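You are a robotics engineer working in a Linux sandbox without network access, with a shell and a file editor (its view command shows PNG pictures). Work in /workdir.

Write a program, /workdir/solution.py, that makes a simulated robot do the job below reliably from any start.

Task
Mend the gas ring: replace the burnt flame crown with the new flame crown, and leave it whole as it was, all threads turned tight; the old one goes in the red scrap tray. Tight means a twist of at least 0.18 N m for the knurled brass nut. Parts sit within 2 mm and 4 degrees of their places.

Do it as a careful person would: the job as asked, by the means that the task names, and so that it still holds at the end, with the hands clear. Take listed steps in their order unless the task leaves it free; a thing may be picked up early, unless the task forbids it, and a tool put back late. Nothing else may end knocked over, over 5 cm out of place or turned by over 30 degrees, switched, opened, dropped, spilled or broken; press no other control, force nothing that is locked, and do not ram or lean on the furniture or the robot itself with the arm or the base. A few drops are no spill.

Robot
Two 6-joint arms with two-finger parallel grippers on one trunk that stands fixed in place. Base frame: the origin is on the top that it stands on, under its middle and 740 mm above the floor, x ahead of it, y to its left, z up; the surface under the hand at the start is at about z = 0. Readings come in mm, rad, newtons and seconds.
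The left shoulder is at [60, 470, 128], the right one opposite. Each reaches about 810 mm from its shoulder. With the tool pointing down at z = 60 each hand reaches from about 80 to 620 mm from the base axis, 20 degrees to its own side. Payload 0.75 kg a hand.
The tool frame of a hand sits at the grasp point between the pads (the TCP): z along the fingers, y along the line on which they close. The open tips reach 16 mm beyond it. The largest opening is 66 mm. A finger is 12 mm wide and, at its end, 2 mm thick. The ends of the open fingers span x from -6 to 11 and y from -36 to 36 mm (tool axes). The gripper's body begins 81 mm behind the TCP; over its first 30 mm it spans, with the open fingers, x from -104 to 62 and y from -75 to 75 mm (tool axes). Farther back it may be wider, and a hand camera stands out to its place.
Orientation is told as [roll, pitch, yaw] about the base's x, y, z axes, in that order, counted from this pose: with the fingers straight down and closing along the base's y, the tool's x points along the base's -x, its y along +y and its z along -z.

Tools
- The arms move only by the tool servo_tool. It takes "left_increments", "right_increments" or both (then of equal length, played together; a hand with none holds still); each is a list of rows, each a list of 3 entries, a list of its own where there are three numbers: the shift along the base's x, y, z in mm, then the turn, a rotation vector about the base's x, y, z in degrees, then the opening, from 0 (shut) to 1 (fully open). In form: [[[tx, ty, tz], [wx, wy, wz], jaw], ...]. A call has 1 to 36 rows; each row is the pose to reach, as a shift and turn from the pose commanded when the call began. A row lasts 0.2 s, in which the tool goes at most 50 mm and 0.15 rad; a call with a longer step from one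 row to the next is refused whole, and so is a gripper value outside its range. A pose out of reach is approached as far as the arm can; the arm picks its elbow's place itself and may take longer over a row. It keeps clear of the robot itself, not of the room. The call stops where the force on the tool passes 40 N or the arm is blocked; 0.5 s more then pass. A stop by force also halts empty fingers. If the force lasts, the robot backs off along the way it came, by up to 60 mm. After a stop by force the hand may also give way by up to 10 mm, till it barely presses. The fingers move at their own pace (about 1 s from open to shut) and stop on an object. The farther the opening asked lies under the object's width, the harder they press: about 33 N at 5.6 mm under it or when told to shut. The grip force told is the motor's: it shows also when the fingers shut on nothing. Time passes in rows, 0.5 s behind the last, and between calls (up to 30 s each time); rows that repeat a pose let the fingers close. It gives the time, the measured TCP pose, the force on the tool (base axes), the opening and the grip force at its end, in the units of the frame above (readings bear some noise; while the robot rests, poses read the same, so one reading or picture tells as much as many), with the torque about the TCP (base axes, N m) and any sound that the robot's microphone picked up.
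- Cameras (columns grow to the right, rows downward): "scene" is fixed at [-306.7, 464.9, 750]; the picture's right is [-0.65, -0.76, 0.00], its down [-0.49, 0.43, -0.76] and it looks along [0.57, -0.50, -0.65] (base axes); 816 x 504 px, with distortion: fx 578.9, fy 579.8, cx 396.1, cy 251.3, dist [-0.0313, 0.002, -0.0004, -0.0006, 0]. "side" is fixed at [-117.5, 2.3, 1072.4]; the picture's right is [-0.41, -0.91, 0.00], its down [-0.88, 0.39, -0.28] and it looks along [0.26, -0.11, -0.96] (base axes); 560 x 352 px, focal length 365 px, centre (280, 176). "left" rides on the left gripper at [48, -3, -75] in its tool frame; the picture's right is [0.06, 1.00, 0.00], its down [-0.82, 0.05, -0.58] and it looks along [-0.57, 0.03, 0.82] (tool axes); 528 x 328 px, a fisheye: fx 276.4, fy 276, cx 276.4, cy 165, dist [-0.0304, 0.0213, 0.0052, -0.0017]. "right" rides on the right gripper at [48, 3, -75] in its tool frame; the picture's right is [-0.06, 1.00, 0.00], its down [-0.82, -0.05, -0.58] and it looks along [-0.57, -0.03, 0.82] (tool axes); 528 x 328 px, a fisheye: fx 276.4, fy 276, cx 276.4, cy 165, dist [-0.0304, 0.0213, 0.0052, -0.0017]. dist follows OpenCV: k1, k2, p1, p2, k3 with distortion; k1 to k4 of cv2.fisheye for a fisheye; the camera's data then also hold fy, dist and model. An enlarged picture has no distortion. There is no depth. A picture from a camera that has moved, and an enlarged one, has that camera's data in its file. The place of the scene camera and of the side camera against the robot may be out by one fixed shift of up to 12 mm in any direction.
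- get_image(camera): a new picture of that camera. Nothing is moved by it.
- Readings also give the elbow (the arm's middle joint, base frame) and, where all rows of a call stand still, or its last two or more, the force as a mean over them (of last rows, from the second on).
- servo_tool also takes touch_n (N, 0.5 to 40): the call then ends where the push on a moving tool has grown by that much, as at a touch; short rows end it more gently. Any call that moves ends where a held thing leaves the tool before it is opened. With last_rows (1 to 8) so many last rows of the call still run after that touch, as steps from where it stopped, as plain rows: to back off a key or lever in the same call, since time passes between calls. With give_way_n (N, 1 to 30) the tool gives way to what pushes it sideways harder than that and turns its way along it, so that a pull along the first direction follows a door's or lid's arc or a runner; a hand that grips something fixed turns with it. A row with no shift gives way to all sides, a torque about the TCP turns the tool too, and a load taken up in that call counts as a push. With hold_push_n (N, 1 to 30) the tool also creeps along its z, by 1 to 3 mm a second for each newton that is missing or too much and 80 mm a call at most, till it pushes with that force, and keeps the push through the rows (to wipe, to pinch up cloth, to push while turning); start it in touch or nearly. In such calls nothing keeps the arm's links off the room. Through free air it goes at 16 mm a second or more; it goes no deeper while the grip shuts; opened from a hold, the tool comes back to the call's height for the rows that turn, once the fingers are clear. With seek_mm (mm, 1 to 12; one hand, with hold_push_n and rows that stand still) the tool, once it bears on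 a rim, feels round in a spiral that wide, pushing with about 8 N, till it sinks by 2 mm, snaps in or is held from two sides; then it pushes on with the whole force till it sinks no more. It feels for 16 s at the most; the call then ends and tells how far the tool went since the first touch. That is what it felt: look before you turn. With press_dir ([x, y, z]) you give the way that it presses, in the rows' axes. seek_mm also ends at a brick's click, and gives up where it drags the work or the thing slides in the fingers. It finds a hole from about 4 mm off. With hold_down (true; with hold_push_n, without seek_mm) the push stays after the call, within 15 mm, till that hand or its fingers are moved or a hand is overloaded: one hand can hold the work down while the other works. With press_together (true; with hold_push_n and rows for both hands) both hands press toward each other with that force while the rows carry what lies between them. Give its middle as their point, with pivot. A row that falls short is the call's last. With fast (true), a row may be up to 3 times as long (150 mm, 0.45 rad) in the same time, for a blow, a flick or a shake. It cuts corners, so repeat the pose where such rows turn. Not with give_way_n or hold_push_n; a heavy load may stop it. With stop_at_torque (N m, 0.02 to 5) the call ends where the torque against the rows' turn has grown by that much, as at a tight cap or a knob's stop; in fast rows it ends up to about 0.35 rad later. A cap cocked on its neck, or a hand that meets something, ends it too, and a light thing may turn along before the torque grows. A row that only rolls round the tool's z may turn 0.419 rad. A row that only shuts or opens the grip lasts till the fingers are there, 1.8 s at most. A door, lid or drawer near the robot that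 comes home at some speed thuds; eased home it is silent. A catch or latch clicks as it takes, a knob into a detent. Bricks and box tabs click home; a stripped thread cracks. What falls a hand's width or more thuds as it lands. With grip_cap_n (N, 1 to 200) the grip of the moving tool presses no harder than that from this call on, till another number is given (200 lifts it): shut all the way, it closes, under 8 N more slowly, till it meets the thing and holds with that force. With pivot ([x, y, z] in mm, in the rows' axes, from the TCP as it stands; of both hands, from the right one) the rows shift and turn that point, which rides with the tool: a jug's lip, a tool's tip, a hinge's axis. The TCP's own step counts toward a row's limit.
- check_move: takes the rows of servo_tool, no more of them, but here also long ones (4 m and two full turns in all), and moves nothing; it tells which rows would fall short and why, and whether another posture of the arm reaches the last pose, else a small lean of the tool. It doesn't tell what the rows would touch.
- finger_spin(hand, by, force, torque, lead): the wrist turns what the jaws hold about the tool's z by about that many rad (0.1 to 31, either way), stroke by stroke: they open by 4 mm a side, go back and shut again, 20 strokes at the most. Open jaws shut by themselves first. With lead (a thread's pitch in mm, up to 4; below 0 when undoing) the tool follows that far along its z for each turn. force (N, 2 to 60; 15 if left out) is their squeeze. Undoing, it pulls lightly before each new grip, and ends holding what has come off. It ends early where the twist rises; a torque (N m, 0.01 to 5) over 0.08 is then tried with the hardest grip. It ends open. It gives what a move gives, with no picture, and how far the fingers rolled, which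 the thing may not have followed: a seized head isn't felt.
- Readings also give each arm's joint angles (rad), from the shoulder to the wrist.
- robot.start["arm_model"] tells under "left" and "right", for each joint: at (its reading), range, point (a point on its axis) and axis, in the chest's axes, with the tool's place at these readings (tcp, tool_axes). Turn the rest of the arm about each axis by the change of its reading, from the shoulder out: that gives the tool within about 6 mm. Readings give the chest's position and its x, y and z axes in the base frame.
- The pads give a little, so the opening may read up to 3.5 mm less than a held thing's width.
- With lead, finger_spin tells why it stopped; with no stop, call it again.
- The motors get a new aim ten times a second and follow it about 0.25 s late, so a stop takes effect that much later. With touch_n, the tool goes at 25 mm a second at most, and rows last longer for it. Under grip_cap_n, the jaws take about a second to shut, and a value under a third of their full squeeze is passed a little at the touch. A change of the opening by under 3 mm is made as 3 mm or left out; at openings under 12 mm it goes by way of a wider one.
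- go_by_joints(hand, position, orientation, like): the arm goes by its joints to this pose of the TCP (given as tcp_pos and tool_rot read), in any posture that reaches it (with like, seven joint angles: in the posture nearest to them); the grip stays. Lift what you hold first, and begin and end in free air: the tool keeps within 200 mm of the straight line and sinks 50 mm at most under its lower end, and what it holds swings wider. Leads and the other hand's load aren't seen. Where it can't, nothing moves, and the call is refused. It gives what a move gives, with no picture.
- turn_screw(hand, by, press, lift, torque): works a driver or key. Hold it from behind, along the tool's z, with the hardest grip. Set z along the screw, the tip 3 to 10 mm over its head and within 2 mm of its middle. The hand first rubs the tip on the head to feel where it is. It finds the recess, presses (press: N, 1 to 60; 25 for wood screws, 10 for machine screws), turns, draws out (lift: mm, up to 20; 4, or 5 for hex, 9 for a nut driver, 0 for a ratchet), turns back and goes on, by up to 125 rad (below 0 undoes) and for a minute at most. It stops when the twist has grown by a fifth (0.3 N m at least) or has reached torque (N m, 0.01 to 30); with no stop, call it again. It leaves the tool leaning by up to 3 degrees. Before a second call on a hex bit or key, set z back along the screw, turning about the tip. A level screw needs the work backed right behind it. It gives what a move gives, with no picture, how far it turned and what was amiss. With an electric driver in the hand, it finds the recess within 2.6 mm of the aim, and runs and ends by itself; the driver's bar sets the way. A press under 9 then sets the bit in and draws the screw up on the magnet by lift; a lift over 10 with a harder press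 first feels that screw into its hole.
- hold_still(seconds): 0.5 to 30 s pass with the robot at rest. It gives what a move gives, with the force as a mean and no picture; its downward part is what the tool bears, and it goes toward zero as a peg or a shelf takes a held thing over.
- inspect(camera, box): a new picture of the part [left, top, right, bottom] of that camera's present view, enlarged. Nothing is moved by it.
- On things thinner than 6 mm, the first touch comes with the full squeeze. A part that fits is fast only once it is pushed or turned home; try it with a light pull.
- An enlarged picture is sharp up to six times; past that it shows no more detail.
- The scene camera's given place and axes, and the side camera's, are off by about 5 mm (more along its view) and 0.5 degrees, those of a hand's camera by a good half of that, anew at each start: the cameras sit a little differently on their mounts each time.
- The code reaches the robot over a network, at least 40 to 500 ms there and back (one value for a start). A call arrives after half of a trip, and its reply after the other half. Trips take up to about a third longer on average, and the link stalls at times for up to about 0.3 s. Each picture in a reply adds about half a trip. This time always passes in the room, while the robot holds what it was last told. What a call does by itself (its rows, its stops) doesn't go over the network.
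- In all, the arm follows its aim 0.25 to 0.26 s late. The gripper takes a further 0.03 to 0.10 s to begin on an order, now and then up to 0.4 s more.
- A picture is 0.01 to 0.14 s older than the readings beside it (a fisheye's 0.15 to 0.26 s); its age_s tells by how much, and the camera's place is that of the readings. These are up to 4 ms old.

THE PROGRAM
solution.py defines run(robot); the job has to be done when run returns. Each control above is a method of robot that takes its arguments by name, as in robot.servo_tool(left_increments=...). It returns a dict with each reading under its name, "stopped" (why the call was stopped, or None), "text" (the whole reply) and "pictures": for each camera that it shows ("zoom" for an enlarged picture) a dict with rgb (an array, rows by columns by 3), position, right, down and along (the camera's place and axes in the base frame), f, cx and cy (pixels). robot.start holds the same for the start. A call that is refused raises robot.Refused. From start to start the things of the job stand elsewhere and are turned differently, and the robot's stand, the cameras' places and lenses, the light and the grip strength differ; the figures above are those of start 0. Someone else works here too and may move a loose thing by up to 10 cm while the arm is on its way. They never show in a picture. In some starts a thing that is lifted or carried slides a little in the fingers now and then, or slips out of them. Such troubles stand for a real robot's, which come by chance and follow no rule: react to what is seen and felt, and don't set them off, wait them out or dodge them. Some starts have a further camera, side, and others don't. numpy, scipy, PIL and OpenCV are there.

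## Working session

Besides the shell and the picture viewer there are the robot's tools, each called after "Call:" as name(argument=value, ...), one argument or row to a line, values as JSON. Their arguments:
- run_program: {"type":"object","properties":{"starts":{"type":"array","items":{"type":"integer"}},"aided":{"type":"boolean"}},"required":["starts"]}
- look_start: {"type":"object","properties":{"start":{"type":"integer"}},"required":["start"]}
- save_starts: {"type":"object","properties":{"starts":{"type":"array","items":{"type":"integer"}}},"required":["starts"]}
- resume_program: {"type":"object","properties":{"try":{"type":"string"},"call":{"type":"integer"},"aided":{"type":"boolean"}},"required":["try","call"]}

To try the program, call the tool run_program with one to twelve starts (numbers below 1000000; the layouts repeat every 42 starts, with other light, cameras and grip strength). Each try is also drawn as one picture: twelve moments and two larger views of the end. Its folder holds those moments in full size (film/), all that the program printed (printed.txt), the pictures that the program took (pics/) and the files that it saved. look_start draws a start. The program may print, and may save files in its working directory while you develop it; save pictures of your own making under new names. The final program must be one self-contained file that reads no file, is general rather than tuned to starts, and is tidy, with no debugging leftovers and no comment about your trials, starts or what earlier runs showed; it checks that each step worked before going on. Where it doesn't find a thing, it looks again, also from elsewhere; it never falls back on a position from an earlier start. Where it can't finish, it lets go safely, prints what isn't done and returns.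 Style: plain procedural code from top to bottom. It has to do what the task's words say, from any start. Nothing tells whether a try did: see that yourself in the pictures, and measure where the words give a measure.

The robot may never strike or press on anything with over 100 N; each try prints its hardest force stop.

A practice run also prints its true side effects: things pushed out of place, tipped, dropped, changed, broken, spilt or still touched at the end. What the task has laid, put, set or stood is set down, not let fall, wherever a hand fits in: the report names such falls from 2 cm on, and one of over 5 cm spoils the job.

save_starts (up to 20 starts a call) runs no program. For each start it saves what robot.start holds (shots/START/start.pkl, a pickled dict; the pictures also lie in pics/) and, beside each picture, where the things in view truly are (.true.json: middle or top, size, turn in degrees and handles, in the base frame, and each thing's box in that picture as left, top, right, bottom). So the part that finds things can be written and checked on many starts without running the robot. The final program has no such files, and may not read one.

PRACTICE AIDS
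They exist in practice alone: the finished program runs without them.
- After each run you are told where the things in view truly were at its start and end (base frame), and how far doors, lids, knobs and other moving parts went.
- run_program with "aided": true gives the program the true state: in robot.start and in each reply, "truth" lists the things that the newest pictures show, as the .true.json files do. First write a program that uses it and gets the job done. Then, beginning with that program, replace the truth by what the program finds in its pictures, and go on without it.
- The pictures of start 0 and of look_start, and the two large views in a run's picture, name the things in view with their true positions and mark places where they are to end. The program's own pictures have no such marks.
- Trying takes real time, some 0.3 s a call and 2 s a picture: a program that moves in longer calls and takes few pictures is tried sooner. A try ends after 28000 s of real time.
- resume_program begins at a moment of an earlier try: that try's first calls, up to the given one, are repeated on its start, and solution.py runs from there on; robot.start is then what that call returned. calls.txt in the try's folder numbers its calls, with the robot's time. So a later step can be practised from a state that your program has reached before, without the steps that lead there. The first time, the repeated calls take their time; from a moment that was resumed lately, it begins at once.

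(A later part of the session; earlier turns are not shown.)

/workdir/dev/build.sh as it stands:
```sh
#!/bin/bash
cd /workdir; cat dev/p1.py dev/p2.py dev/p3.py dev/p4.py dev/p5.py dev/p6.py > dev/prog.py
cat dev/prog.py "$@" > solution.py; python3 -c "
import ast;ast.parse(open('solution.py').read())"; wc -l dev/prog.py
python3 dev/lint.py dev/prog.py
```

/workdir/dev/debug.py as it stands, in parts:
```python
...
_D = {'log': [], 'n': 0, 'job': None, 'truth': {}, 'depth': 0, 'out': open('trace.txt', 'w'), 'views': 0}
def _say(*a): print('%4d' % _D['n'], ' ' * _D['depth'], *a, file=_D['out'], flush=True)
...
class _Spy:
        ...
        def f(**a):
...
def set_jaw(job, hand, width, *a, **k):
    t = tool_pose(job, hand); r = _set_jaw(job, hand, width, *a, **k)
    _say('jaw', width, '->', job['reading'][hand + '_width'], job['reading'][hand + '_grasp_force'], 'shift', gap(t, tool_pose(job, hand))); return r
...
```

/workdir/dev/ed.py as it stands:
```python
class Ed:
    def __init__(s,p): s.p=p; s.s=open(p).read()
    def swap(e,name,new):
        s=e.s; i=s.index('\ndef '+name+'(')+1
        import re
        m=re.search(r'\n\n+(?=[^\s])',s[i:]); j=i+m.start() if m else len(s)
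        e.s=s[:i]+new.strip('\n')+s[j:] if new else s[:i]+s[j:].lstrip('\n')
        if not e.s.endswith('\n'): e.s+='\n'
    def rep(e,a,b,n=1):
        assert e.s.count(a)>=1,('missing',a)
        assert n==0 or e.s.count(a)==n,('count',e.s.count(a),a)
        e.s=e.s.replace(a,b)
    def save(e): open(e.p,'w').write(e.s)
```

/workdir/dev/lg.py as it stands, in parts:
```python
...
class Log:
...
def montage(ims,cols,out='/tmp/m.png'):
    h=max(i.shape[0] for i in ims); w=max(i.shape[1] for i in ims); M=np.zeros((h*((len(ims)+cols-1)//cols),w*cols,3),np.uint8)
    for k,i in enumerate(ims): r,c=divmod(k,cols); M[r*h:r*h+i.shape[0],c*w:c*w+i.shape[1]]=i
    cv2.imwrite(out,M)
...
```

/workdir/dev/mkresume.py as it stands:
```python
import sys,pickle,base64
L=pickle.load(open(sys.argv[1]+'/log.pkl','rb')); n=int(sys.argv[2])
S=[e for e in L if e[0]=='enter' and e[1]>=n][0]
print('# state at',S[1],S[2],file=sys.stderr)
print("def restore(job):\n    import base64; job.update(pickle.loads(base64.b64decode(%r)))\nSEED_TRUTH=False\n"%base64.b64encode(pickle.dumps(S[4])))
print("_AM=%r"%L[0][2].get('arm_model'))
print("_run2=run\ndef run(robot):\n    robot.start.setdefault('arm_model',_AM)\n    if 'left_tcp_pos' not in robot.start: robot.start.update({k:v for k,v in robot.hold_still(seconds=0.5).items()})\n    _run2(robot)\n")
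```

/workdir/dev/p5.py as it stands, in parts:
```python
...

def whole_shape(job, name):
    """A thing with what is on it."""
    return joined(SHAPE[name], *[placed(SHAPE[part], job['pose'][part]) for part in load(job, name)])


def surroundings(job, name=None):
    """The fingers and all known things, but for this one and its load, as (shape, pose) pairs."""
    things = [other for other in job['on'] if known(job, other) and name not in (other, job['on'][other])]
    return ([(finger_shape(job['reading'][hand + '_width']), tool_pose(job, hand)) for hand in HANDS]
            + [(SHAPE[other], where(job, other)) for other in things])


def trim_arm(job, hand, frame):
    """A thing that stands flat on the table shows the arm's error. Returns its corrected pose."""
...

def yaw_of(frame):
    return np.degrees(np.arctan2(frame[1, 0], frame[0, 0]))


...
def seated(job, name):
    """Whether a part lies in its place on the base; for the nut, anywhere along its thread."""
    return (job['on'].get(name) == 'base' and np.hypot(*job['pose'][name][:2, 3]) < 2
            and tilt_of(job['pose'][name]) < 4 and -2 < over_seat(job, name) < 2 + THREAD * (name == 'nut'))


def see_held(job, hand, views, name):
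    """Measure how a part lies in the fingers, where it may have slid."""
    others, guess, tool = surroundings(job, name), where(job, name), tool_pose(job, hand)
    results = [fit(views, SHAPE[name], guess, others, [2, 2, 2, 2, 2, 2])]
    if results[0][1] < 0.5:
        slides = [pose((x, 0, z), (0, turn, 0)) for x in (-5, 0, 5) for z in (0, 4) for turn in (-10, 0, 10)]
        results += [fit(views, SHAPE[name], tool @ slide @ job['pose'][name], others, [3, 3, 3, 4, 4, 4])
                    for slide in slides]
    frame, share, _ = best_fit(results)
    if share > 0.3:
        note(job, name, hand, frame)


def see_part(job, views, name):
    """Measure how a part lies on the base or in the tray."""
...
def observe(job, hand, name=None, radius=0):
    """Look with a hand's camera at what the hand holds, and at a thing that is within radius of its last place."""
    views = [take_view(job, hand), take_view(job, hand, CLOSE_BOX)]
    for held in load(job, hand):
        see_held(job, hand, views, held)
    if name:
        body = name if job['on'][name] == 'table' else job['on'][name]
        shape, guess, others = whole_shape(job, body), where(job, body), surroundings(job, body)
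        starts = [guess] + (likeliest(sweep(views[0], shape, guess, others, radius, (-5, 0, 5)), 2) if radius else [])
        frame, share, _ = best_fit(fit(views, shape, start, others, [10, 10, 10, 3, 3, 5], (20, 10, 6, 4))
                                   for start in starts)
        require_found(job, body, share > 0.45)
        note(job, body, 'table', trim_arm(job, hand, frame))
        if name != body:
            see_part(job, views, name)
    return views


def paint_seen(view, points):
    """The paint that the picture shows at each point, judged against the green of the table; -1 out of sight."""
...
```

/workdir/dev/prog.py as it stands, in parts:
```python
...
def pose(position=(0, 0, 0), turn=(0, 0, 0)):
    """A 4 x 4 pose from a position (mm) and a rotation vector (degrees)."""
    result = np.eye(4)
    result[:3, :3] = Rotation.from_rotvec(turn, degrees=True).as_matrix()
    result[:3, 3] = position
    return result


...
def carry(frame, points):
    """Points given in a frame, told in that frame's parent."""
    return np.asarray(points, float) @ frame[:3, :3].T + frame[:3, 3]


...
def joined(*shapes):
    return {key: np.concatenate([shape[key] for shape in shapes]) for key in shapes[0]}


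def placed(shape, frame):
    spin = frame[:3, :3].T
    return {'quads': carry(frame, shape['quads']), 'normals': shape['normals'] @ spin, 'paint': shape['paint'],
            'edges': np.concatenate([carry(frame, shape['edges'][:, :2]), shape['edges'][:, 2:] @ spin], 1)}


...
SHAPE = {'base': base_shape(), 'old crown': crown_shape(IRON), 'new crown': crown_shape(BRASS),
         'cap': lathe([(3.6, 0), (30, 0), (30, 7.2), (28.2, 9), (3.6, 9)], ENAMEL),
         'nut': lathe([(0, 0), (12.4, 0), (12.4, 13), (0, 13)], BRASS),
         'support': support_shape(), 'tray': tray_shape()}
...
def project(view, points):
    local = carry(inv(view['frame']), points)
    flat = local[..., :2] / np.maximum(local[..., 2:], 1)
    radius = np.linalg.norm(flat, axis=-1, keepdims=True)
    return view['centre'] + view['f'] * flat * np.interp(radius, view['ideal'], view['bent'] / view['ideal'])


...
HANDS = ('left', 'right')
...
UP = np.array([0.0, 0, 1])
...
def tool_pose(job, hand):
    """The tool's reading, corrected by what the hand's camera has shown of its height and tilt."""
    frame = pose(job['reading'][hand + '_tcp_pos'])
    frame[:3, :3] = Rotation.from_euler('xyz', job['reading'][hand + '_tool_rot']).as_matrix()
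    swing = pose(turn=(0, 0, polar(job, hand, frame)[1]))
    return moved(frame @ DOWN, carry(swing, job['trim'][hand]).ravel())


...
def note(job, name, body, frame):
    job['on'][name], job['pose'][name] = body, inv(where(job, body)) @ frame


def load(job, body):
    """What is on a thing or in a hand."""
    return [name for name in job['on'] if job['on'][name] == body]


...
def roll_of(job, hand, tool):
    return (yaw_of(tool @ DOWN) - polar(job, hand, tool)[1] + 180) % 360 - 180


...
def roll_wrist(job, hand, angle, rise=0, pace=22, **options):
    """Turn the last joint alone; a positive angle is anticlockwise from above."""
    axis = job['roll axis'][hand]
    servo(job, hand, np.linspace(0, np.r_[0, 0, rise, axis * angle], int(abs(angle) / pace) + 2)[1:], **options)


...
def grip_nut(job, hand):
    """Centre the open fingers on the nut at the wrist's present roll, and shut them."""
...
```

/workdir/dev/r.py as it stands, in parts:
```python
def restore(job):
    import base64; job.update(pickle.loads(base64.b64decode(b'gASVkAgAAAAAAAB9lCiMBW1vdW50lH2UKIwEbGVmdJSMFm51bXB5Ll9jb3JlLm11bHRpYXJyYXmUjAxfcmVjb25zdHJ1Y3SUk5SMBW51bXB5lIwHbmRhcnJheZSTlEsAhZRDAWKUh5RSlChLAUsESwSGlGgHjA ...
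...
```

View /tmp/m.png

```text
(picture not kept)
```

```bash
cd /workdir; export OPENBLAS_NUM_THREADS=1; grep -h -A12 '"red scrap tray"' shots/*/pics/*side.true.json | tr -d ' \n' | grep -o '"name":"redscraptray"[^}]*"size":\[[^]]*\]' | grep -o '"size":\[[^]]*\]' | sort | uniq -c; for s in 0 15 16; do grep "fit +tray" runs/019_start$s/trace.txt | awk '{print $1":"$5}' | uniq | tr '\n' ' '; echo; done
```

```text
     30 "size":[130.0,100.0,25.0]
10:0.12 10:0.63 10:0.65 10:0.61 10:0.67 399:0.45 399:0.98 403:0.95 417:0.26 417:0.27 426:0.24 426:0.55 426:0.53 426:0.49 426:0.54 
10:0.48 10:0.88 10:0.94 10:0.90 10:0.45 408:0.33 408:0.92 412:0.91 427:0.21 427:0.20 438:0.22 438:0.57 438:0.60 438:0.61 438:0.59 
9:0.08 9:0.99 9:1.00 9:0.99 9:0.37 299:0.40 299:0.92 303:0.93 318:0.31 327:0.05 327:0.57 327:0.58 327:0.56 327:0.57 
```

```bash
cd /workdir; export OPENBLAS_NUM_THREADS=1; cat > /tmp/e.py <<'EOF'
import sys; sys.path.insert(0,'dev')
from ed import Ed
e=Ed('dev/p5.py')
s=e.s
i=s.index('def yaw_of'); j=s.index('def see_held'); block=s[i:j]; s=s[:i]+s[j:]
k=s.index('def whole_shape'); e.s=s[:k]+block+s[k:]
e.swap('whole_shape','''
def fitted_parts(job, name):
    return [part for part in load(job, name) if seated(job, part)]


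def whole_shape(job, name):
    """A thing with the parts that are seated on it."""
    return joined(SHAPE[name], *[placed(SHAPE[part], job['pose'][part]) for part in fitted_parts(job, name)])
''')
e.rep('''but for this one and its load, as''','''but for this one and its fitted parts, as''')
e.rep("name not in (other, job['on'][other])]","other not in [name] + fitted_parts(job, name)]")
e.rep('''        note(job, body, 'table', trim_arm(job, hand, frame))
        if name != body:
            see_part(job, views, name)
    return views
''','''        note(job, body, 'table', trim_arm(job, hand, frame))
        for view in views:
            view['frame'] = tool_pose(job, hand) @ job['mount'][hand]
        if name != body:
            see_part(job, views, name)
    return views
''')
e.save()
EOF
python3 /tmp/e.py; dev/build.sh; for s in 0 15 16; do echo == $s; grep -E "put_on|= sink|set_down|let_go" runs/019_start$s/trace.txt | awk '{printf "%s %s %s %s %s; ",$1,$2,$4,$5,$6}'; echo; done;  for s in 0 15 16; do echo == $s; grep -E "TRUE ring| bring|screw_on" runs/019_start$s/trace.txt | sed 's/\[0.0, 81.0\], //; s/\.0//g; s/TRUE ring//' | tr -s ' ' | tr '\n' ';' | cut -c1-1500; echo; done
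```

```text
995 dev/prog.py
unused: ['run'] long lines: [261]
== 0
89 set_down support table ; 102 = 0.94  ; 102 let_go support table ; 223 set_down nut table ; 234 = 1.74  ; 234 let_go nut table ; 344 set_down cap table ; 356 = 1.11  ; 356 let_go cap table ; 395 set_down old crown tray; 410 = 1.07  ; 410 let_go old crown tray; 448 put_on new crown ; 488 = -0.16  ; 490 let_go new crown base; 533 put_on cap  ; 587 = 0.29  ; 589 let_go cap base ; 630 put_on nut  ; 673 = 0.76  ; 675 let_go nut base ; 
== 15
51 set_down support table ; 65 = -0.29  ; 65 let_go support table ; 278 set_down nut table ; 289 = 7.76  ; 289 let_go nut table ; 323 set_down cap table ; 335 = -0.16  ; 335 let_go cap table ; 403 set_down old crown tray; 420 = 1.48  ; 420 let_go old crown tray; 479 put_on new crown ; 526 = 0.04  ; 528 let_go new crown base; 565 put_on cap  ; 612 = 0.57  ; 614 let_go cap base ; 646 put_on nut  ; 681 = 0.42  ; 683 let_go nut base ; 
== 16
42 set_down support table ; 54 = 2.07  ; 54 let_go support table ; 164 set_down nut table ; 182 = 0.04  ; 182 let_go nut table ; 226 set_down cap table ; 238 = 0.90  ; 238 let_go cap table ; 295 set_down old crown tray; 311 = 0.70  ; 311 let_go old crown tray; 357 put_on new crown ; 397 = -0.38  ; 399 let_go new crown base; 430 put_on cap  ; 478 = 0.79  ; 480 let_go cap base ; 528 put_on nut  ; 549 = -0.01  ; 551 let_go nut base ; 
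== 0
 0 ([268, -57], -117, 0); 0 bring support table; 26 bring support table; 41 bring support table; 109 bring nut table; 140 ([268, -59], -117, 0); 155 ([268, -60], -117, 0); 165 ([267, -61], -117, 0); 180 ([267, -61], -116, 0); 193 ([267, -62], -116, 0); 241 bring cap table; 269 bring cap table; 298 bring cap table; 363 bring old crown tray; 423 bring old crown tray; 426 bring new crown base; 497 bring cap base; 596 bring nut base; 682 screw_on right; 712 ([266, -63], -117, 0); 721 ([266, -64], -117, 0); bring(job, name, goal); File "solution.py", line 953, in bring; screw_on(job, job['busy']); File "solution.py", line 910, in screw_on;

== 15
 0 ([258, -57], -77, 0); 0 bring support table; 72 bring nut table; 95 ([258, -56], -77, 0); 127 ([257, -58], -77, 0); 141 ([256, -61], -76, 0); 235 bring nut table; 296 bring cap table; 341 bring old crown tray; 359 bring old crown tray; 433 bring old crown tray; 438 bring new crown base; 535 bring cap base; 621 bring nut base; 690 screw_on right; 711 ([255, -62], -76, 0); bring(job, name, goal); File "solution.py", line 953, in bring; screw_on(job, job['busy']); File "solution.py", line 910, in screw_on;

== 16
 0 ([282, -27], -135, 0); 0 bring support table; 61 bring nut table; 85 ([282, -27], -136, 0); 158 ([282, -26], -136, 0); 189 bring cap table; 245 bring old crown tray; 324 bring old crown tray; 327 bring new crown base; 406 bring cap base; 487 bring nut base; 559 screw_on left; 592 ([281, -26], -136, 0); 599 ([281, -26], -135, 0); 641 ([289, -37], -137, 0); 642 ([290, -38], -137, 0); 647 bring nut base; 647 screw_on left; bring(job, name, goal); File "solution.py", line 953, in bring; screw_on(job, job['busy']); File "solution.py", line 910, in screw_on;
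```

```bash
cd /workdir; export OPENBLAS_NUM_THREADS=1; tail -3 runs/019_start0/calls.txt | cut -c1-150; awk '$1>=559' runs/019_start16/trace.txt | grep -E "TRUE nut|fit nut|jaw 0" | cut -c1-110 | tail -22; python3 dev/steps.py runs/019_start16 left 639 643
python3 dev/mkresume.py runs/019_start0 752 > dev/r.py
cat > dev/s.py <<'EOF'
def script(job):
    restore(job); hand = job['busy']; job['jaw'][hand] = 0.0
    def show(t): r = job['reading']; _say('TW', t, 'roll %.1f' % roll_of(job, hand, tool_pose(job, hand)), 'M', r[hand + '_moment'], 'F', r[hand + '_wrist_force'], r[hand + '_width'], [k for k in r if 'mean' in k])
    for stroke in range(3):
        for k in range(30):
            roll_wrist(job, hand, -10, -0.03, 5); show(k)
            if abs(job['reading'][hand + '_moment'][2]) > 0.15: break
        else:
            set_jaw(job, hand, 38); roll_wrist(job, hand, 300); grip_nut(job, hand); continue
        for k in range(12):
            roll_wrist(job, hand, -4, 0, 5, stop_at_torque=2); show(k)
            if abs(job['reading'][hand + '_moment'][2]) > 0.6: break
        print(job['reading']['text'][:1500])
        return
EOF
dev/build.sh dev/debug.py dev/r.py dev/s.py
```

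```text
757 937.5 s servo_tool
758 938.6 s servo_tool
759 940.2 s servo_tool
 618       TRUE nut ([310.0, 3.0], [71.0, 84.0], -107.0, 0)
 622       fit nut q 0.61 n 136 at [311.07   3.38  71.15] yaw 77.7 moved [ 0.01  0.27 -1.54  0.25 -0.37  0.06]
 622       fit nut q 0.57 n 139 at [311.03   3.11  71.53] yaw 77.6 moved [-0.04  0.06  0.38 -0.   -0.   -0.05]
 624    jaw 0 -> 24.1 33.2 shift [-0.2  -1.    0.3  -0.28  0.01  0.01]
 625       TRUE nut ([310.0, 3.0], [70.0, 83.0], -47.0, 0)
 629       fit nut q 0.64 n 132 at [310.81   2.96  70.6 ] yaw 77.6 moved [-0.05  0.01 -0.92 -0.23  0.26 -0.01]
 629       fit nut q 0.66 n 133 at [310.9    2.94  70.7 ] yaw 77.5 moved [-0.    0.04  0.1  -0.    0.   -0.11]
 634    jaw 0 -> 24.1 33.0 shift [ 0.    0.1   0.    0.17 -0.12 -0.06]
 635       TRUE nut ([310.0, 3.0], [69.0, 82.0], 12.0, 0)
 639       fit nut q 0.58 n 134 at [311.36   3.27  70.02] yaw 77.2 moved [ 0.1   0.27 -0.69  0.17 -0.53 -0.24]
 639       fit nut q 0.55 n 135 at [311.28   3.    70.36] yaw 77.4 moved [ 0.03  0.05  0.34 -0.    0.    0.14]
 640       TRUE nut ([310.0, 3.0], [69.0, 82.0], 13.0, 0)
 640    jaw 0 -> 24.1 33.2 shift [-0.9  -0.4  -0.2   0.02  0.24  0.12]
 641       TRUE nut ([318.0, -10.0], [69.0, 82.0], -63.0, 0)
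 642      TRUE nut ([319.0, -11.0], [69.0, 82.0], -63.0, 0)
 652       fit nut q 0.81 n 93 at [320.92 -12.16  69.49] yaw 76.2 moved [-0.07 -0.57 -0.87 -1.74  0.05  0.3 ]
 652       fit nut q 0.75 n 95 at [320.92 -11.66  69.73] yaw 76.4 moved [-0.05 -0.02  0.25 -0.   -0.    0.15]
 656       fit nut q 0.84 n 99 at [320.04 -12.05  70.23] yaw 76.4 moved [-0.16 -0.22  0.5  -1.87 -0.56  0.08]
 656       fit nut q 0.77 n 98 at [320.16 -11.85  69.94] yaw 76.5 moved [-0.09 -0.04 -0.29 -0.   -0.    0.06]
 665       fit nut q 0.72 n 120 at [320.21  -9.83  68.88] yaw 76.4 moved [ 0.12  0.66 -1.06  1.22 -0.46  0.03]
 665       fit nut q 0.68 n 122 at [320.16 -10.42  69.55] yaw 76.1 moved [-0.02  0.04  0.67 -0.   -0.   -0.27]
 677    jaw 0 -> 24.8 32.5 shift [-0.1  0.   0.1  0.   0.  -0. ]
640 3.1 3 cmd [  0.0   0.0   0.0   0.0   0.0   0.0] mov [ -0.9  -0.4  -0.2   0.0   0.2   0.1] F [  0.1  -1.0   1.3] 24.1
641 3.2 16 cmd [  0.0   0.0  -0.8  14.5   5.9 -299.6] mov [  4.3   5.9   0.5  -5.8  -8.4 173.6] F [ -0.7   0.2   0.0] 0.0
642 1.6 3 cmd [  0.0   0.0   0.0   0.0   0.0   0.0] mov [ -4.8   0.5   0.5   0.6   0.4  -0.3] F [ -2.4   2.1   3.9] 9.4
643 1.6 4 cmd [  0.0   0.0  45.2   0.0   0.0   0.0] mov [  2.3   0.4  35.6   0.3   0.3   0.4] F [ -1.7   2.5  -1.8] 10.1
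995 dev/prog.py
unused: ['run'] long lines: [261]# state at 754 observe
```

Call:
resume_program(
  try="019_start0",
  call=759,
  aided=true,
)

```text
start 0: the program ran to its end; ended at 966 s after 20 calls; force stops 0; side effects: gr nut is still touched; picture: runs/020_start0/film.png
truly, at the start (base frame, mm): cast iron gas ring middle [268.0, -57.0, 41.0], turned -117.0 degrees; new flame crown middle [196.0, 329.0, 7.0], turned 173.0 degrees; enamel burner cap middle [287.0, -21.0, 65.0], turned -117.0 degrees; pan support middle [287.0, -21.0, 75.0], turned -117.0 degrees; knurled brass nut middle [287.0, -21.0, 76.0], turned -117.0 degrees; burnt flame crown middle [287.0, -21.0, 53.0], turned -117.0 degrees; scrap top [304.0, -487.0, 4.0], turned -72.0 degrees; leaflet middle [534.0, -191.0, 133.0], turned -88.0 degrees; red scrap tray middle [304.0, -487.0, 13.0], turned -72.0 degrees
truly, at the end (base frame, mm): cast iron gas ring middle [266.0, -54.0, 41.0], turned -118.0 degrees; new flame crown middle [286.0, -19.0, 53.0], turned 153.0 degrees; enamel burner cap middle [285.0, -18.0, 64.0], turned -127.0 degrees; pan support middle [99.0, -125.0, 19.0], turned -115.0 degrees; knurled brass nut middle [285.0, -19.0, 75.0], turned -122.0 degrees; burnt flame crown middle [302.0, -487.0, 11.0], turned -176.0 degrees; scrap top [304.0, -487.0, 4.0], turned -72.0 degrees; short mould end middle [360.0, 482.0, 35.0], turned 0.0 degrees; leaflet middle [534.0, -191.0, 133.0], turned -88.0 degrees; short mould end middle [360.0, 538.0, 35.0], turned 0.0 degrees; draining block middle [360.0, 510.0, 10.0], turned -90.0 degrees
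time_s: 966.4
left_tcp_pos: [257.7, 362.9, 265.5]
left_tool_rot: [-0.005, 0.045, -0.501]
left_wrist_force: [-0.2, -1.0, -0.4]
left_mean force: [0.26, 0.04, 0.08]
left_moment: [0.04, -0.02, 0.01]
left_width: 65.7
left_grasp_force: 0.0
left_joint angles: [0.492, -0.405, 0.0, 1.848, 0.003, 1.744, -0.009]
left_elbow: [4.0, 500.0, 427.1]
right_tcp_pos: [288.5, -43.6, 89.0]
right_tool_rot: [0.084, 0.049, 1.489]
right_wrist_force: [-0.8, -4.1, 8.4]
right_mean force: [-0.93, -4.06, 7.7]
right_moment: [-0.14, 0.1, 0.19]
right_width: 12.7
right_grasp_force: 33.2
right_joint angles: [1.056, 0.546, 0.0, 1.244, 0.056, 1.431, -0.442]
right_elbow: [162.0, -290.2, 353.0]
right joints allow a turn about the tool's z of: [3.491, -2.618]
chest position: [-0.1, 0.2, 127.9]
chest axes: [[1.0, 0.0, 0.0001], [0.0, 1.0, 0.0], [-0.0001, 0.0, 1.0]]
calls 20 cpu 1
```

```bash
cd /workdir; grep -E "TW|TRUE (nut|ring)|STOP|SOUND" runs/020_start0/trace.txt | cut -c1-110 | sed "s/\['.*//"; python3 dev/steps.py runs/020_start0 right 1 20 | cut -c1-170
```

```text
   0     TRUE ring ([266.0, -64.0], [0.0, 81.0], -117.0, 0)
   0     TRUE nut ([284.0, -28.0], [69.0, 82.0], -46.0, 0)
   1     TRUE nut ([284.0, -28.0], [69.0, 82.0], -56.0, 0)
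   1  TW 0 roll 141.4 M [0.1, 0.07, 0.07] F [0.7, 1.7, 0.2] 24.1 
   2     TRUE nut ([284.0, -28.0], [69.0, 82.0], -66.0, 0)
   2  TW 1 roll 131.2 M [0.16, 0.09, 0.11] F [0.6, 1.8, 1.3] 24.1 
   3     TRUE nut ([284.0, -28.0], [69.0, 82.0], -75.0, 0)
   3  TW 2 roll 121.5 M [0.0, -0.16, 0.06] F [1.8, 1.9, 2.2] 24.1 
   4     TRUE nut ([284.0, -28.0], [69.0, 82.0], -86.0, 0)
   4  TW 3 roll 111.0 M [0.08, -0.18, 0.03] F [0.1, 0.3, 1.2] 24.1 
   5     TRUE nut ([284.0, -28.0], [69.0, 82.0], -96.0, 0)
   5  TW 4 roll 101.0 M [0.13, -0.18, 0.09] F [1.4, -0.6, 0.2] 24.1 
   6     TRUE ring ([265.0, -63.0], [0.0, 81.0], -117.0, 0)
   6     TRUE nut ([283.0, -27.0], [69.0, 82.0], -89.0, 0)
   6  TW 5 roll 91.3 M [0.07, -0.09, 0.11] F [3.1, 2.1, 4.3] 23.8 
   7     TRUE nut ([283.0, -27.0], [69.0, 82.0], -100.0, 0)
   7  TW 6 roll 81.4 M [0.16, -0.19, 0.11] F [1.3, 0.0, 2.2] 23.8 
   8     TRUE nut ([283.0, -27.0], [69.0, 82.0], -109.0, 0)
   8  TW 7 roll 71.6 M [0.06, -0.1, 0.29] F [0.9, -1.4, 6.6] 23.8 
   9     TRUE nut ([283.0, -27.0], [69.0, 82.0], -112.0, 0)
   9  TW 0 roll 67.7 M [0.03, -0.03, 0.2] F [-0.8, -3.2, 6.3] 23.6 
  10     TRUE nut ([283.0, -27.0], [69.0, 82.0], -114.0, 0)
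  10  TW 1 roll 64.0 M [0.04, -0.01, 0.28] F [0.3, -2.7, 3.7] 23.4 
  11     TRUE nut ([283.0, -27.0], [69.0, 82.0], -116.0, 0)
  11  TW 2 roll 59.9 M [0.12, -0.15, 0.32] F [-1.5, -5.9, 1.4] 23.4 
  12     TRUE ring ([265.0, -62.0], [0.0, 81.0], -117.0, 0)
  12     TRUE nut ([283.0, -27.0], [69.0, 82.0], -119.0, 0)
  12  TW 3 roll 55.7 M [-0.01, -0.18, 0.33] F [-0.5, -4.0, 3.6] 23.4 
  13     TRUE nut ([283.0, -26.0], [69.0, 82.0], -121.0, 0)
  13  TW 4 roll 51.6 M [-0.07, -0.18, 0.25] F [-0.9, -7.8, 3.1] 22.6 
  14  TW 5 roll 47.5 M [-0.07, 0.06, 0.22] F [-0.9, -6.7, 5.9] 22.0 
  15     TRUE ring ([265.0, -57.0], [0.0, 81.0], -118.0, 0)
  15     TRUE nut ([284.0, -21.0], [69.0, 82.0], -122.0, 0)
  15  TW 6 roll 43.8 M [0.02, -0.06, 0.35] F [-1.8, -8.9, 4.7] 18.4 
  16  TW 7 roll 40.0 M [-0.02, 0.02, 0.41] F [-3.7, -9.1, 5.5] 18.1 
  17     TRUE ring ([265.0, -56.0], [0.0, 81.0], -118.0, 0)
  17  TW 8 roll 35.4 M [-0.12, 0.0, 0.12] F [-1.4, -6.1, 7.6] 16.3 
  18     TRUE ring ([266.0, -55.0], [0.0, 81.0], -118.0, 0)
  18     TRUE nut ([285.0, -20.0], [69.0, 82.0], -122.0, 0)
  18  TW 9 roll 31.2 M [-0.13, 0.13, 0.12] F [-1.0, -5.7, 9.3] 14.8 
  19     TRUE ring ([266.0, -54.0], [0.0, 81.0], -118.0, 0)
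  19     TRUE nut ([285.0, -19.0], [69.0, 82.0], -122.0, 0)
  19  TW 10 roll 27.5 M [-0.15, 0.14, 0.16] F [-0.6, -5.7, 8.4] 13.7 
  20  TW 11 roll 23.4 M [-0.14, 0.1, 0.19] F [-0.8, -4.1, 8.4] 12.7 
1 1.5 5 cmd [  0.0   0.0  -0.0  -0.6  -0.1 -10.0] mov [  0.0   0.1   0.0  -0.6  -0.3  -9.2] F [  0.7   1.7   0.2] 24.1
2 1.6 5 cmd [  0.0   0.0  -0.0  -0.6  -0.1 -10.0] mov [  0.0   0.0   0.0  -0.7  -0.4 -10.1] F [  0.6   1.8   1.3] 24.1
3 1.5 5 cmd [  0.0   0.0  -0.0  -0.6  -0.1 -10.0] mov [  0.0   0.1   0.0  -0.5  -0.3  -9.6] F [  1.8   1.9   2.2] 24.1
4 1.6 5 cmd [  0.0   0.0  -0.0  -0.6  -0.1 -10.0] mov [  0.0   0.0   0.0  -0.8  -0.4 -10.5] F [  0.1   0.3   1.2] 24.1
5 1.5 5 cmd [  0.0   0.0  -0.0  -0.6  -0.1 -10.0] mov [  0.0   0.1   0.0  -0.6  -0.3  -9.9] F [  1.4  -0.6   0.2] 24.1
6 1.6 5 cmd [  0.0   0.0  -0.0  -0.6  -0.1 -10.0] mov [  3.2  -2.0  -0.2  -0.9  -0.4 -10.2] F [  3.1   2.1   4.3] 23.8
7 1.5 5 cmd [  0.0   0.0  -0.0  -0.6  -0.1 -10.0] mov [ -0.4  -0.8  -0.1  -0.9  -0.2  -9.8] F [  1.3   0.0   2.2] 23.8
8 1.6 5 cmd [  0.0   0.0  -0.0  -0.6  -0.1 -10.0] mov [ -0.7  -0.5   0.2  -0.8  -0.2  -9.7] F [  0.9  -1.4   6.6] 23.8
9 1.1 3 cmd [  0.0   0.0   0.0  -0.2  -0.0  -4.0] mov [ -0.1  -0.5   0.0  -0.4  -0.1  -3.9] F [ -0.8  -3.2   6.3] 23.6
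10 1.2 3 cmd [  0.0   0.0   0.0  -0.2  -0.0  -4.0] mov [  0.0  -0.1   0.2  -0.4   0.0  -3.7] F [  0.3  -2.7   3.7] 23.4
11 1.1 3 cmd [  0.0   0.0   0.0  -0.2  -0.0  -4.0] mov [ -0.2  -0.4   0.0  -0.5  -0.2  -4.0] F [ -1.5  -5.9   1.4] 23.4
12 1.2 3 cmd [  0.0   0.0   0.0  -0.2  -0.0  -4.0] mov [ -0.2  -0.1   0.1  -0.3  -0.1  -4.2] F [ -0.5  -4.0   3.6] 23.4
13 1.1 3 cmd [  0.0   0.0   0.0  -0.2  -0.0  -4.0] mov [  0.2  -0.7   0.0  -0.4  -0.1  -4.1] F [ -0.9  -7.8   3.1] 22.6
14 1.2 3 cmd [  0.0   0.0   0.0  -0.2  -0.0  -4.0] mov [ -0.5  -1.1  -0.1  -0.6  -0.1  -4.1] F [ -0.9  -6.7   5.9] 22.0
15 1.1 3 cmd [  0.0   0.0   0.0  -0.2  -0.0  -4.0] mov [  1.3   0.8   0.7   0.1  -0.3  -3.8] F [ -1.8  -8.9   4.7] 18.4
16 1.2 3 cmd [  0.0   0.0   0.0  -0.2  -0.0  -4.0] mov [ -0.5  -0.5   0.0  -0.5  -0.1  -3.8] F [ -3.7  -9.1   5.5] 18.1
17 1.1 3 cmd [  0.0   0.0   0.0  -0.2  -0.0  -4.0] mov [ -1.0  -0.6  -0.1  -0.5   0.0  -4.5] F [ -1.4  -6.1   7.6] 16.3
18 1.2 3 cmd [  0.0   0.0   0.0  -0.2  -0.0  -4.0] mov [ -0.4   0.6   0.1  -0.2  -0.2  -4.1] F [ -1.0  -5.7   9.3] 14.8
19 1.1 3 cmd [  0.0   0.0   0.0  -0.2  -0.0  -4.0] mov [ -0.5   0.2   0.0  -0.2  -0.2  -3.7] F [ -0.6  -5.7   8.4] 13.7
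20 1.2 3 cmd [  0.0   0.0   0.0  -0.2  -0.0  -4.0] mov [ -0.7  -0.1   0.2  -0.2  -0.2  -4.0] F [ -0.8  -4.1   8.4] 12.7
```

```bash
cd /workdir; export OPENBLAS_NUM_THREADS=1
cat > dev/s.py <<'EOF'
def script(job):
    restore(job); hand = job['busy']; job['jaw'][hand] = 0.0
    def tw(n=5):
        out = []
        for _ in range(n):
            r = job['robot'].hold_still(seconds=0.5)
            out.append(np.dot(r[hand + '_moment'], Rotation.from_euler('xyz', r[hand + '_tool_rot']).as_matrix()[:, 2]))
        return np.mean(out), np.std(out)
    def steps(tag, a, n):
        o = []
        for k in range(n):
            roll_wrist(job, hand, a, 0, 5); m, s = tw(); o.append('%.2f(%.2f)/%.0f/%.1f' % (m, s, _D['truth']['nut'][2], job['reading'][hand + '_width']))
            if tag == 'run' and m > 0.17: break
        _say('TW', tag, *o)
    steps('run', -8, 12)
    for k in range(3):
        set_jaw(job, hand, 38); roll_wrist(job, hand, 30); steps('free', -4, 2); grip_nut(job, hand); steps('tight', -3, 5)
    for k in range(2):
        set_jaw(job, hand, 38); steps('free', 4, 2); grip_nut(job, hand); steps('undo', 3, 6)
    steps('undo', 8, 4)
    print([t for t in job['reading']['truth'] if 'nut' in t['name']])
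EOF
dev/build.sh dev/debug.py dev/r.py dev/s.py
```

```text
995 dev/prog.py
unused: ['run'] long lines: [261]
```

Call:
resume_program(
  try="019_start0",
  call=759,
  aided=true,
)

```text
start 0: the program ran to its end; ended at 1312 s after 347 calls; force stops 0; side effects: gr nut is still touched; picture: runs/021_start0/film.png
truly, at the start (base frame, mm): cast iron gas ring middle [268.0, -57.0, 41.0], turned -117.0 degrees; new flame crown middle [196.0, 329.0, 7.0], turned 173.0 degrees; enamel burner cap middle [287.0, -21.0, 65.0], turned -117.0 degrees; pan support middle [287.0, -21.0, 75.0], turned -117.0 degrees; knurled brass nut middle [287.0, -21.0, 76.0], turned -117.0 degrees; burnt flame crown middle [287.0, -21.0, 53.0], turned -117.0 degrees; scrap top [304.0, -487.0, 4.0], turned -72.0 degrees; leaflet middle [534.0, -191.0, 133.0], turned -88.0 degrees; red scrap tray middle [304.0, -487.0, 13.0], turned -72.0 degrees
truly, at the end (base frame, mm): cast iron gas ring middle [266.0, -64.0, 41.0], turned -117.0 degrees; new flame crown middle [285.0, -28.0, 53.0], turned 153.0 degrees; enamel burner cap middle [285.0, -27.0, 65.0], turned -135.0 degrees; pan support middle [99.0, -125.0, 19.0], turned -115.0 degrees; knurled brass nut middle [284.0, -28.0, 76.0], turned -90.0 degrees; burnt flame crown middle [302.0, -487.0, 11.0], turned -176.0 degrees; scrap top [304.0, -487.0, 4.0], turned -72.0 degrees; short mould end middle [360.0, 482.0, 35.0], turned 0.0 degrees; leaflet middle [534.0, -191.0, 133.0], turned -88.0 degrees; short mould end middle [360.0, 538.0, 35.0], turned 0.0 degrees; draining block middle [360.0, 510.0, 10.0], turned -90.0 degrees
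[{'name': 'knurled brass nut', 'centre': [284.0, -28.0, 76.0], 'size': [26.0, 26.0, 13.0], 'yaw': -90.0, 'tilt': 0, 'foot_top_z': [69.0, 82.0]}]
calls 347 cpu 4
```

```bash
cd /workdir; grep -E "TW|TRUE ring|STOP|SOUND|jaw 0|fit nut" runs/021_start0/trace.txt | cut -c1-260
```

```text
   0     TRUE ring ([266.0, -64.0], [0.0, 81.0], -117.0, 0)
  48  TW run 0.08(0.03)/-54/24.1 0.08(0.01)/-62/24.1 0.08(0.01)/-70/24.1 0.08(0.02)/-78/24.1 0.08(0.02)/-86/24.1 0.09(0.01)/-94/24.1 0.10(0.02)/-102/24.1 0.18(0.02)/-110/24.1
  62  TW free 0.04(0.02)/-110/38.2 0.05(0.01)/-110/38.2
  64     fit nut q 0.66 n 146 at [288.17 -38.29  69.37] yaw 98.5 moved [ 0.03  0.06 -1.55  0.41  0.43 -0.14]
  64     fit nut q 0.68 n 145 at [288.25 -38.38  69.36] yaw 98.4 moved [ 0.06  0.03 -0.   -0.    0.   -0.04]
  67  jaw 0 -> 24.9 33.1 shift [-0.4   0.2   0.1   0.04  0.23  0.01]
  97  TW tight 0.21(0.03)/-112/24.9 0.23(0.03)/-115/24.9 0.27(0.04)/-118/24.9 0.28(0.04)/-121/24.9 0.25(0.02)/-121/24.9
 111  TW free 0.05(0.02)/-121/37.8 0.04(0.02)/-121/37.8
 113     fit nut q 0.64 n 145 at [288.65 -37.67  69.35] yaw 98.2 moved [-0.06  0.08 -0.01  0.42  0.29 -0.23]
 113     fit nut q 0.60 n 145 at [288.71 -37.75  69.35] yaw 97.8 moved [ 0.06  0.03 -0.    0.    0.   -0.39]
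 124  jaw 0 -> 24.7 33.1 shift [-0.3  -0.2  -0.1   0.01  0.23  0.01]
 154  TW tight 0.12(0.02)/-121/24.5 0.06(0.04)/-121/24.3 0.19(0.02)/-121/24.1 0.29(0.06)/-122/24.1 0.29(0.04)/-123/24.3
 168  TW free 0.06(0.02)/-123/38.4 0.04(0.02)/-123/38.4
 170     fit nut q 0.61 n 143 at [288.87 -37.81  69.54] yaw 97.8 moved [ 0.14  0.05  0.19  0.19 -0.14  0.04]
 170     fit nut q 0.63 n 142 at [288.71 -37.86  69.34] yaw 97.7 moved [ 0.04  0.03 -0.2  -0.    0.   -0.08]
 176  jaw 0 -> 24.9 33.1 shift [0.  0.1 0.  0.  0.  0. ]
 206  TW tight 0.22(0.03)/-123/24.9 0.15(0.02)/-124/24.9 0.13(0.02)/-124/24.9 0.10(0.01)/-124/24.5 0.03(0.04)/-123/24.3
 219  TW free -0.05(0.01)/-123/38.4 -0.04(0.02)/-123/38.4
 221     fit nut q 0.63 n 137 at [288.58 -38.24  69.64] yaw 97.8 moved [ 0.18  0.04  0.3   0.22 -0.1   0.17]
 221     fit nut q 0.60 n 136 at [288.41 -38.28  69.4 ] yaw 98.1 moved [ 0.06  0.03 -0.24  0.    0.    0.27]
 230  jaw 0 -> 24.9 32.8 shift [ 0.3   0.    0.9   0.39 -0.19 -0.01]
 266  TW undo -0.23(0.03)/-123/24.9 -0.19(0.03)/-123/24.9 -0.11(0.05)/-123/24.9 -0.08(0.03)/-123/24.7 -0.00(0.02)/-123/24.5 -0.13(0.05)/-123/24.3
 279  TW free -0.05(0.02)/-123/38.4 -0.06(0.02)/-123/38.4
 281     fit nut q 0.64 n 140 at [288.33 -38.19  69.39] yaw 98.0 moved [-0.07  0.09 -0.01  0.24  0.37 -0.15]
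 281     fit nut q 0.68 n 140 at [288.37 -38.25  69.35] yaw 97.9 moved [ 0.02  0.05 -0.04 -0.    0.   -0.08]
 287  jaw 0 -> 24.5 33.2 shift [ 0.   -1.   -0.4  -0.26  0.01 -0.  ]
 323  TW undo -0.22(0.05)/-121/24.5 -0.23(0.03)/-118/24.5 -0.21(0.03)/-115/24.5 -0.21(0.02)/-112/24.5 -0.18(0.01)/-109/24.5 -0.16(0.02)/-106/24.5
 347  TW undo -0.09(0.03)/-98/24.5 -0.05(0.01)/-91/24.5 -0.07(0.02)/-90/24.5 -0.07(0.02)/-90/24.5
```

```bash
cd /workdir; export OPENBLAS_NUM_THREADS=1; cat > /tmp/t.py <<'EOF'
import sys; sys.path.insert(0,'dev')
from lg import *
ims=[]
sel=[]
for r in ('021_start0','019_start15','019_start16'):
    g=Log('runs/'+r); N=[f for f in g.F if f[2]=='nut' and g.V[f[3][1]][6]['nut'][1][0]==69]
    sel.append((g,N[2 if r[1]=='1' else 0][3][1],'+base',69))
    if r[1]=='1':
        N=[f for f in g.F if f[2]=='nut' and f[7]['on'].get('nut') in HANDS]; sel.append((g,N[-2][3][1],'nut',0))
N=[f for f in g.F if f[2]=='+nut']; sel.append((g,N[-1][3][1],'+nut',0))
for g,n,w,h in sel:
    v=g.view(n); F=max([f for f in g.F if n in f[3] and f[2]==w],key=lambda f:f[5][1])[5][0]@pose(h*UP)
    sc=2.5; im=cv2.resize(np.clip(255*(v['raw']/230.)**0.8,0,255).astype(np.uint8)[...,::-1],None,fx=sc,fy=sc,interpolation=cv2.INTER_CUBIC).copy()
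    a=np.linspace(0,2*np.pi,37)
    for (rr,z,c) in ((12,13,(0,255,0)),(13,0.5,(255,0,0)),(3.1,13,(0,0,255))):
        for p in project(v,carry(F,np.c_[rr*np.cos(a),rr*np.sin(a),0*a+z][::1 if rr>5 else 3])): cv2.circle(im,tuple(int(x) for x in np.rint(((p+.5)*sc-.5)*8)),10,c,-1,cv2.LINE_AA,3)
    c=(project(v,carry(F,(0,0,7)))*sc).astype(int); x=max(c[0]-260,0); y=max(c[1]-280,0); ims.append(im[y:y+560,x:x+520])
montage(ims,3)
EOF
python3 /tmp/t.py
```

```text
(no output)
```

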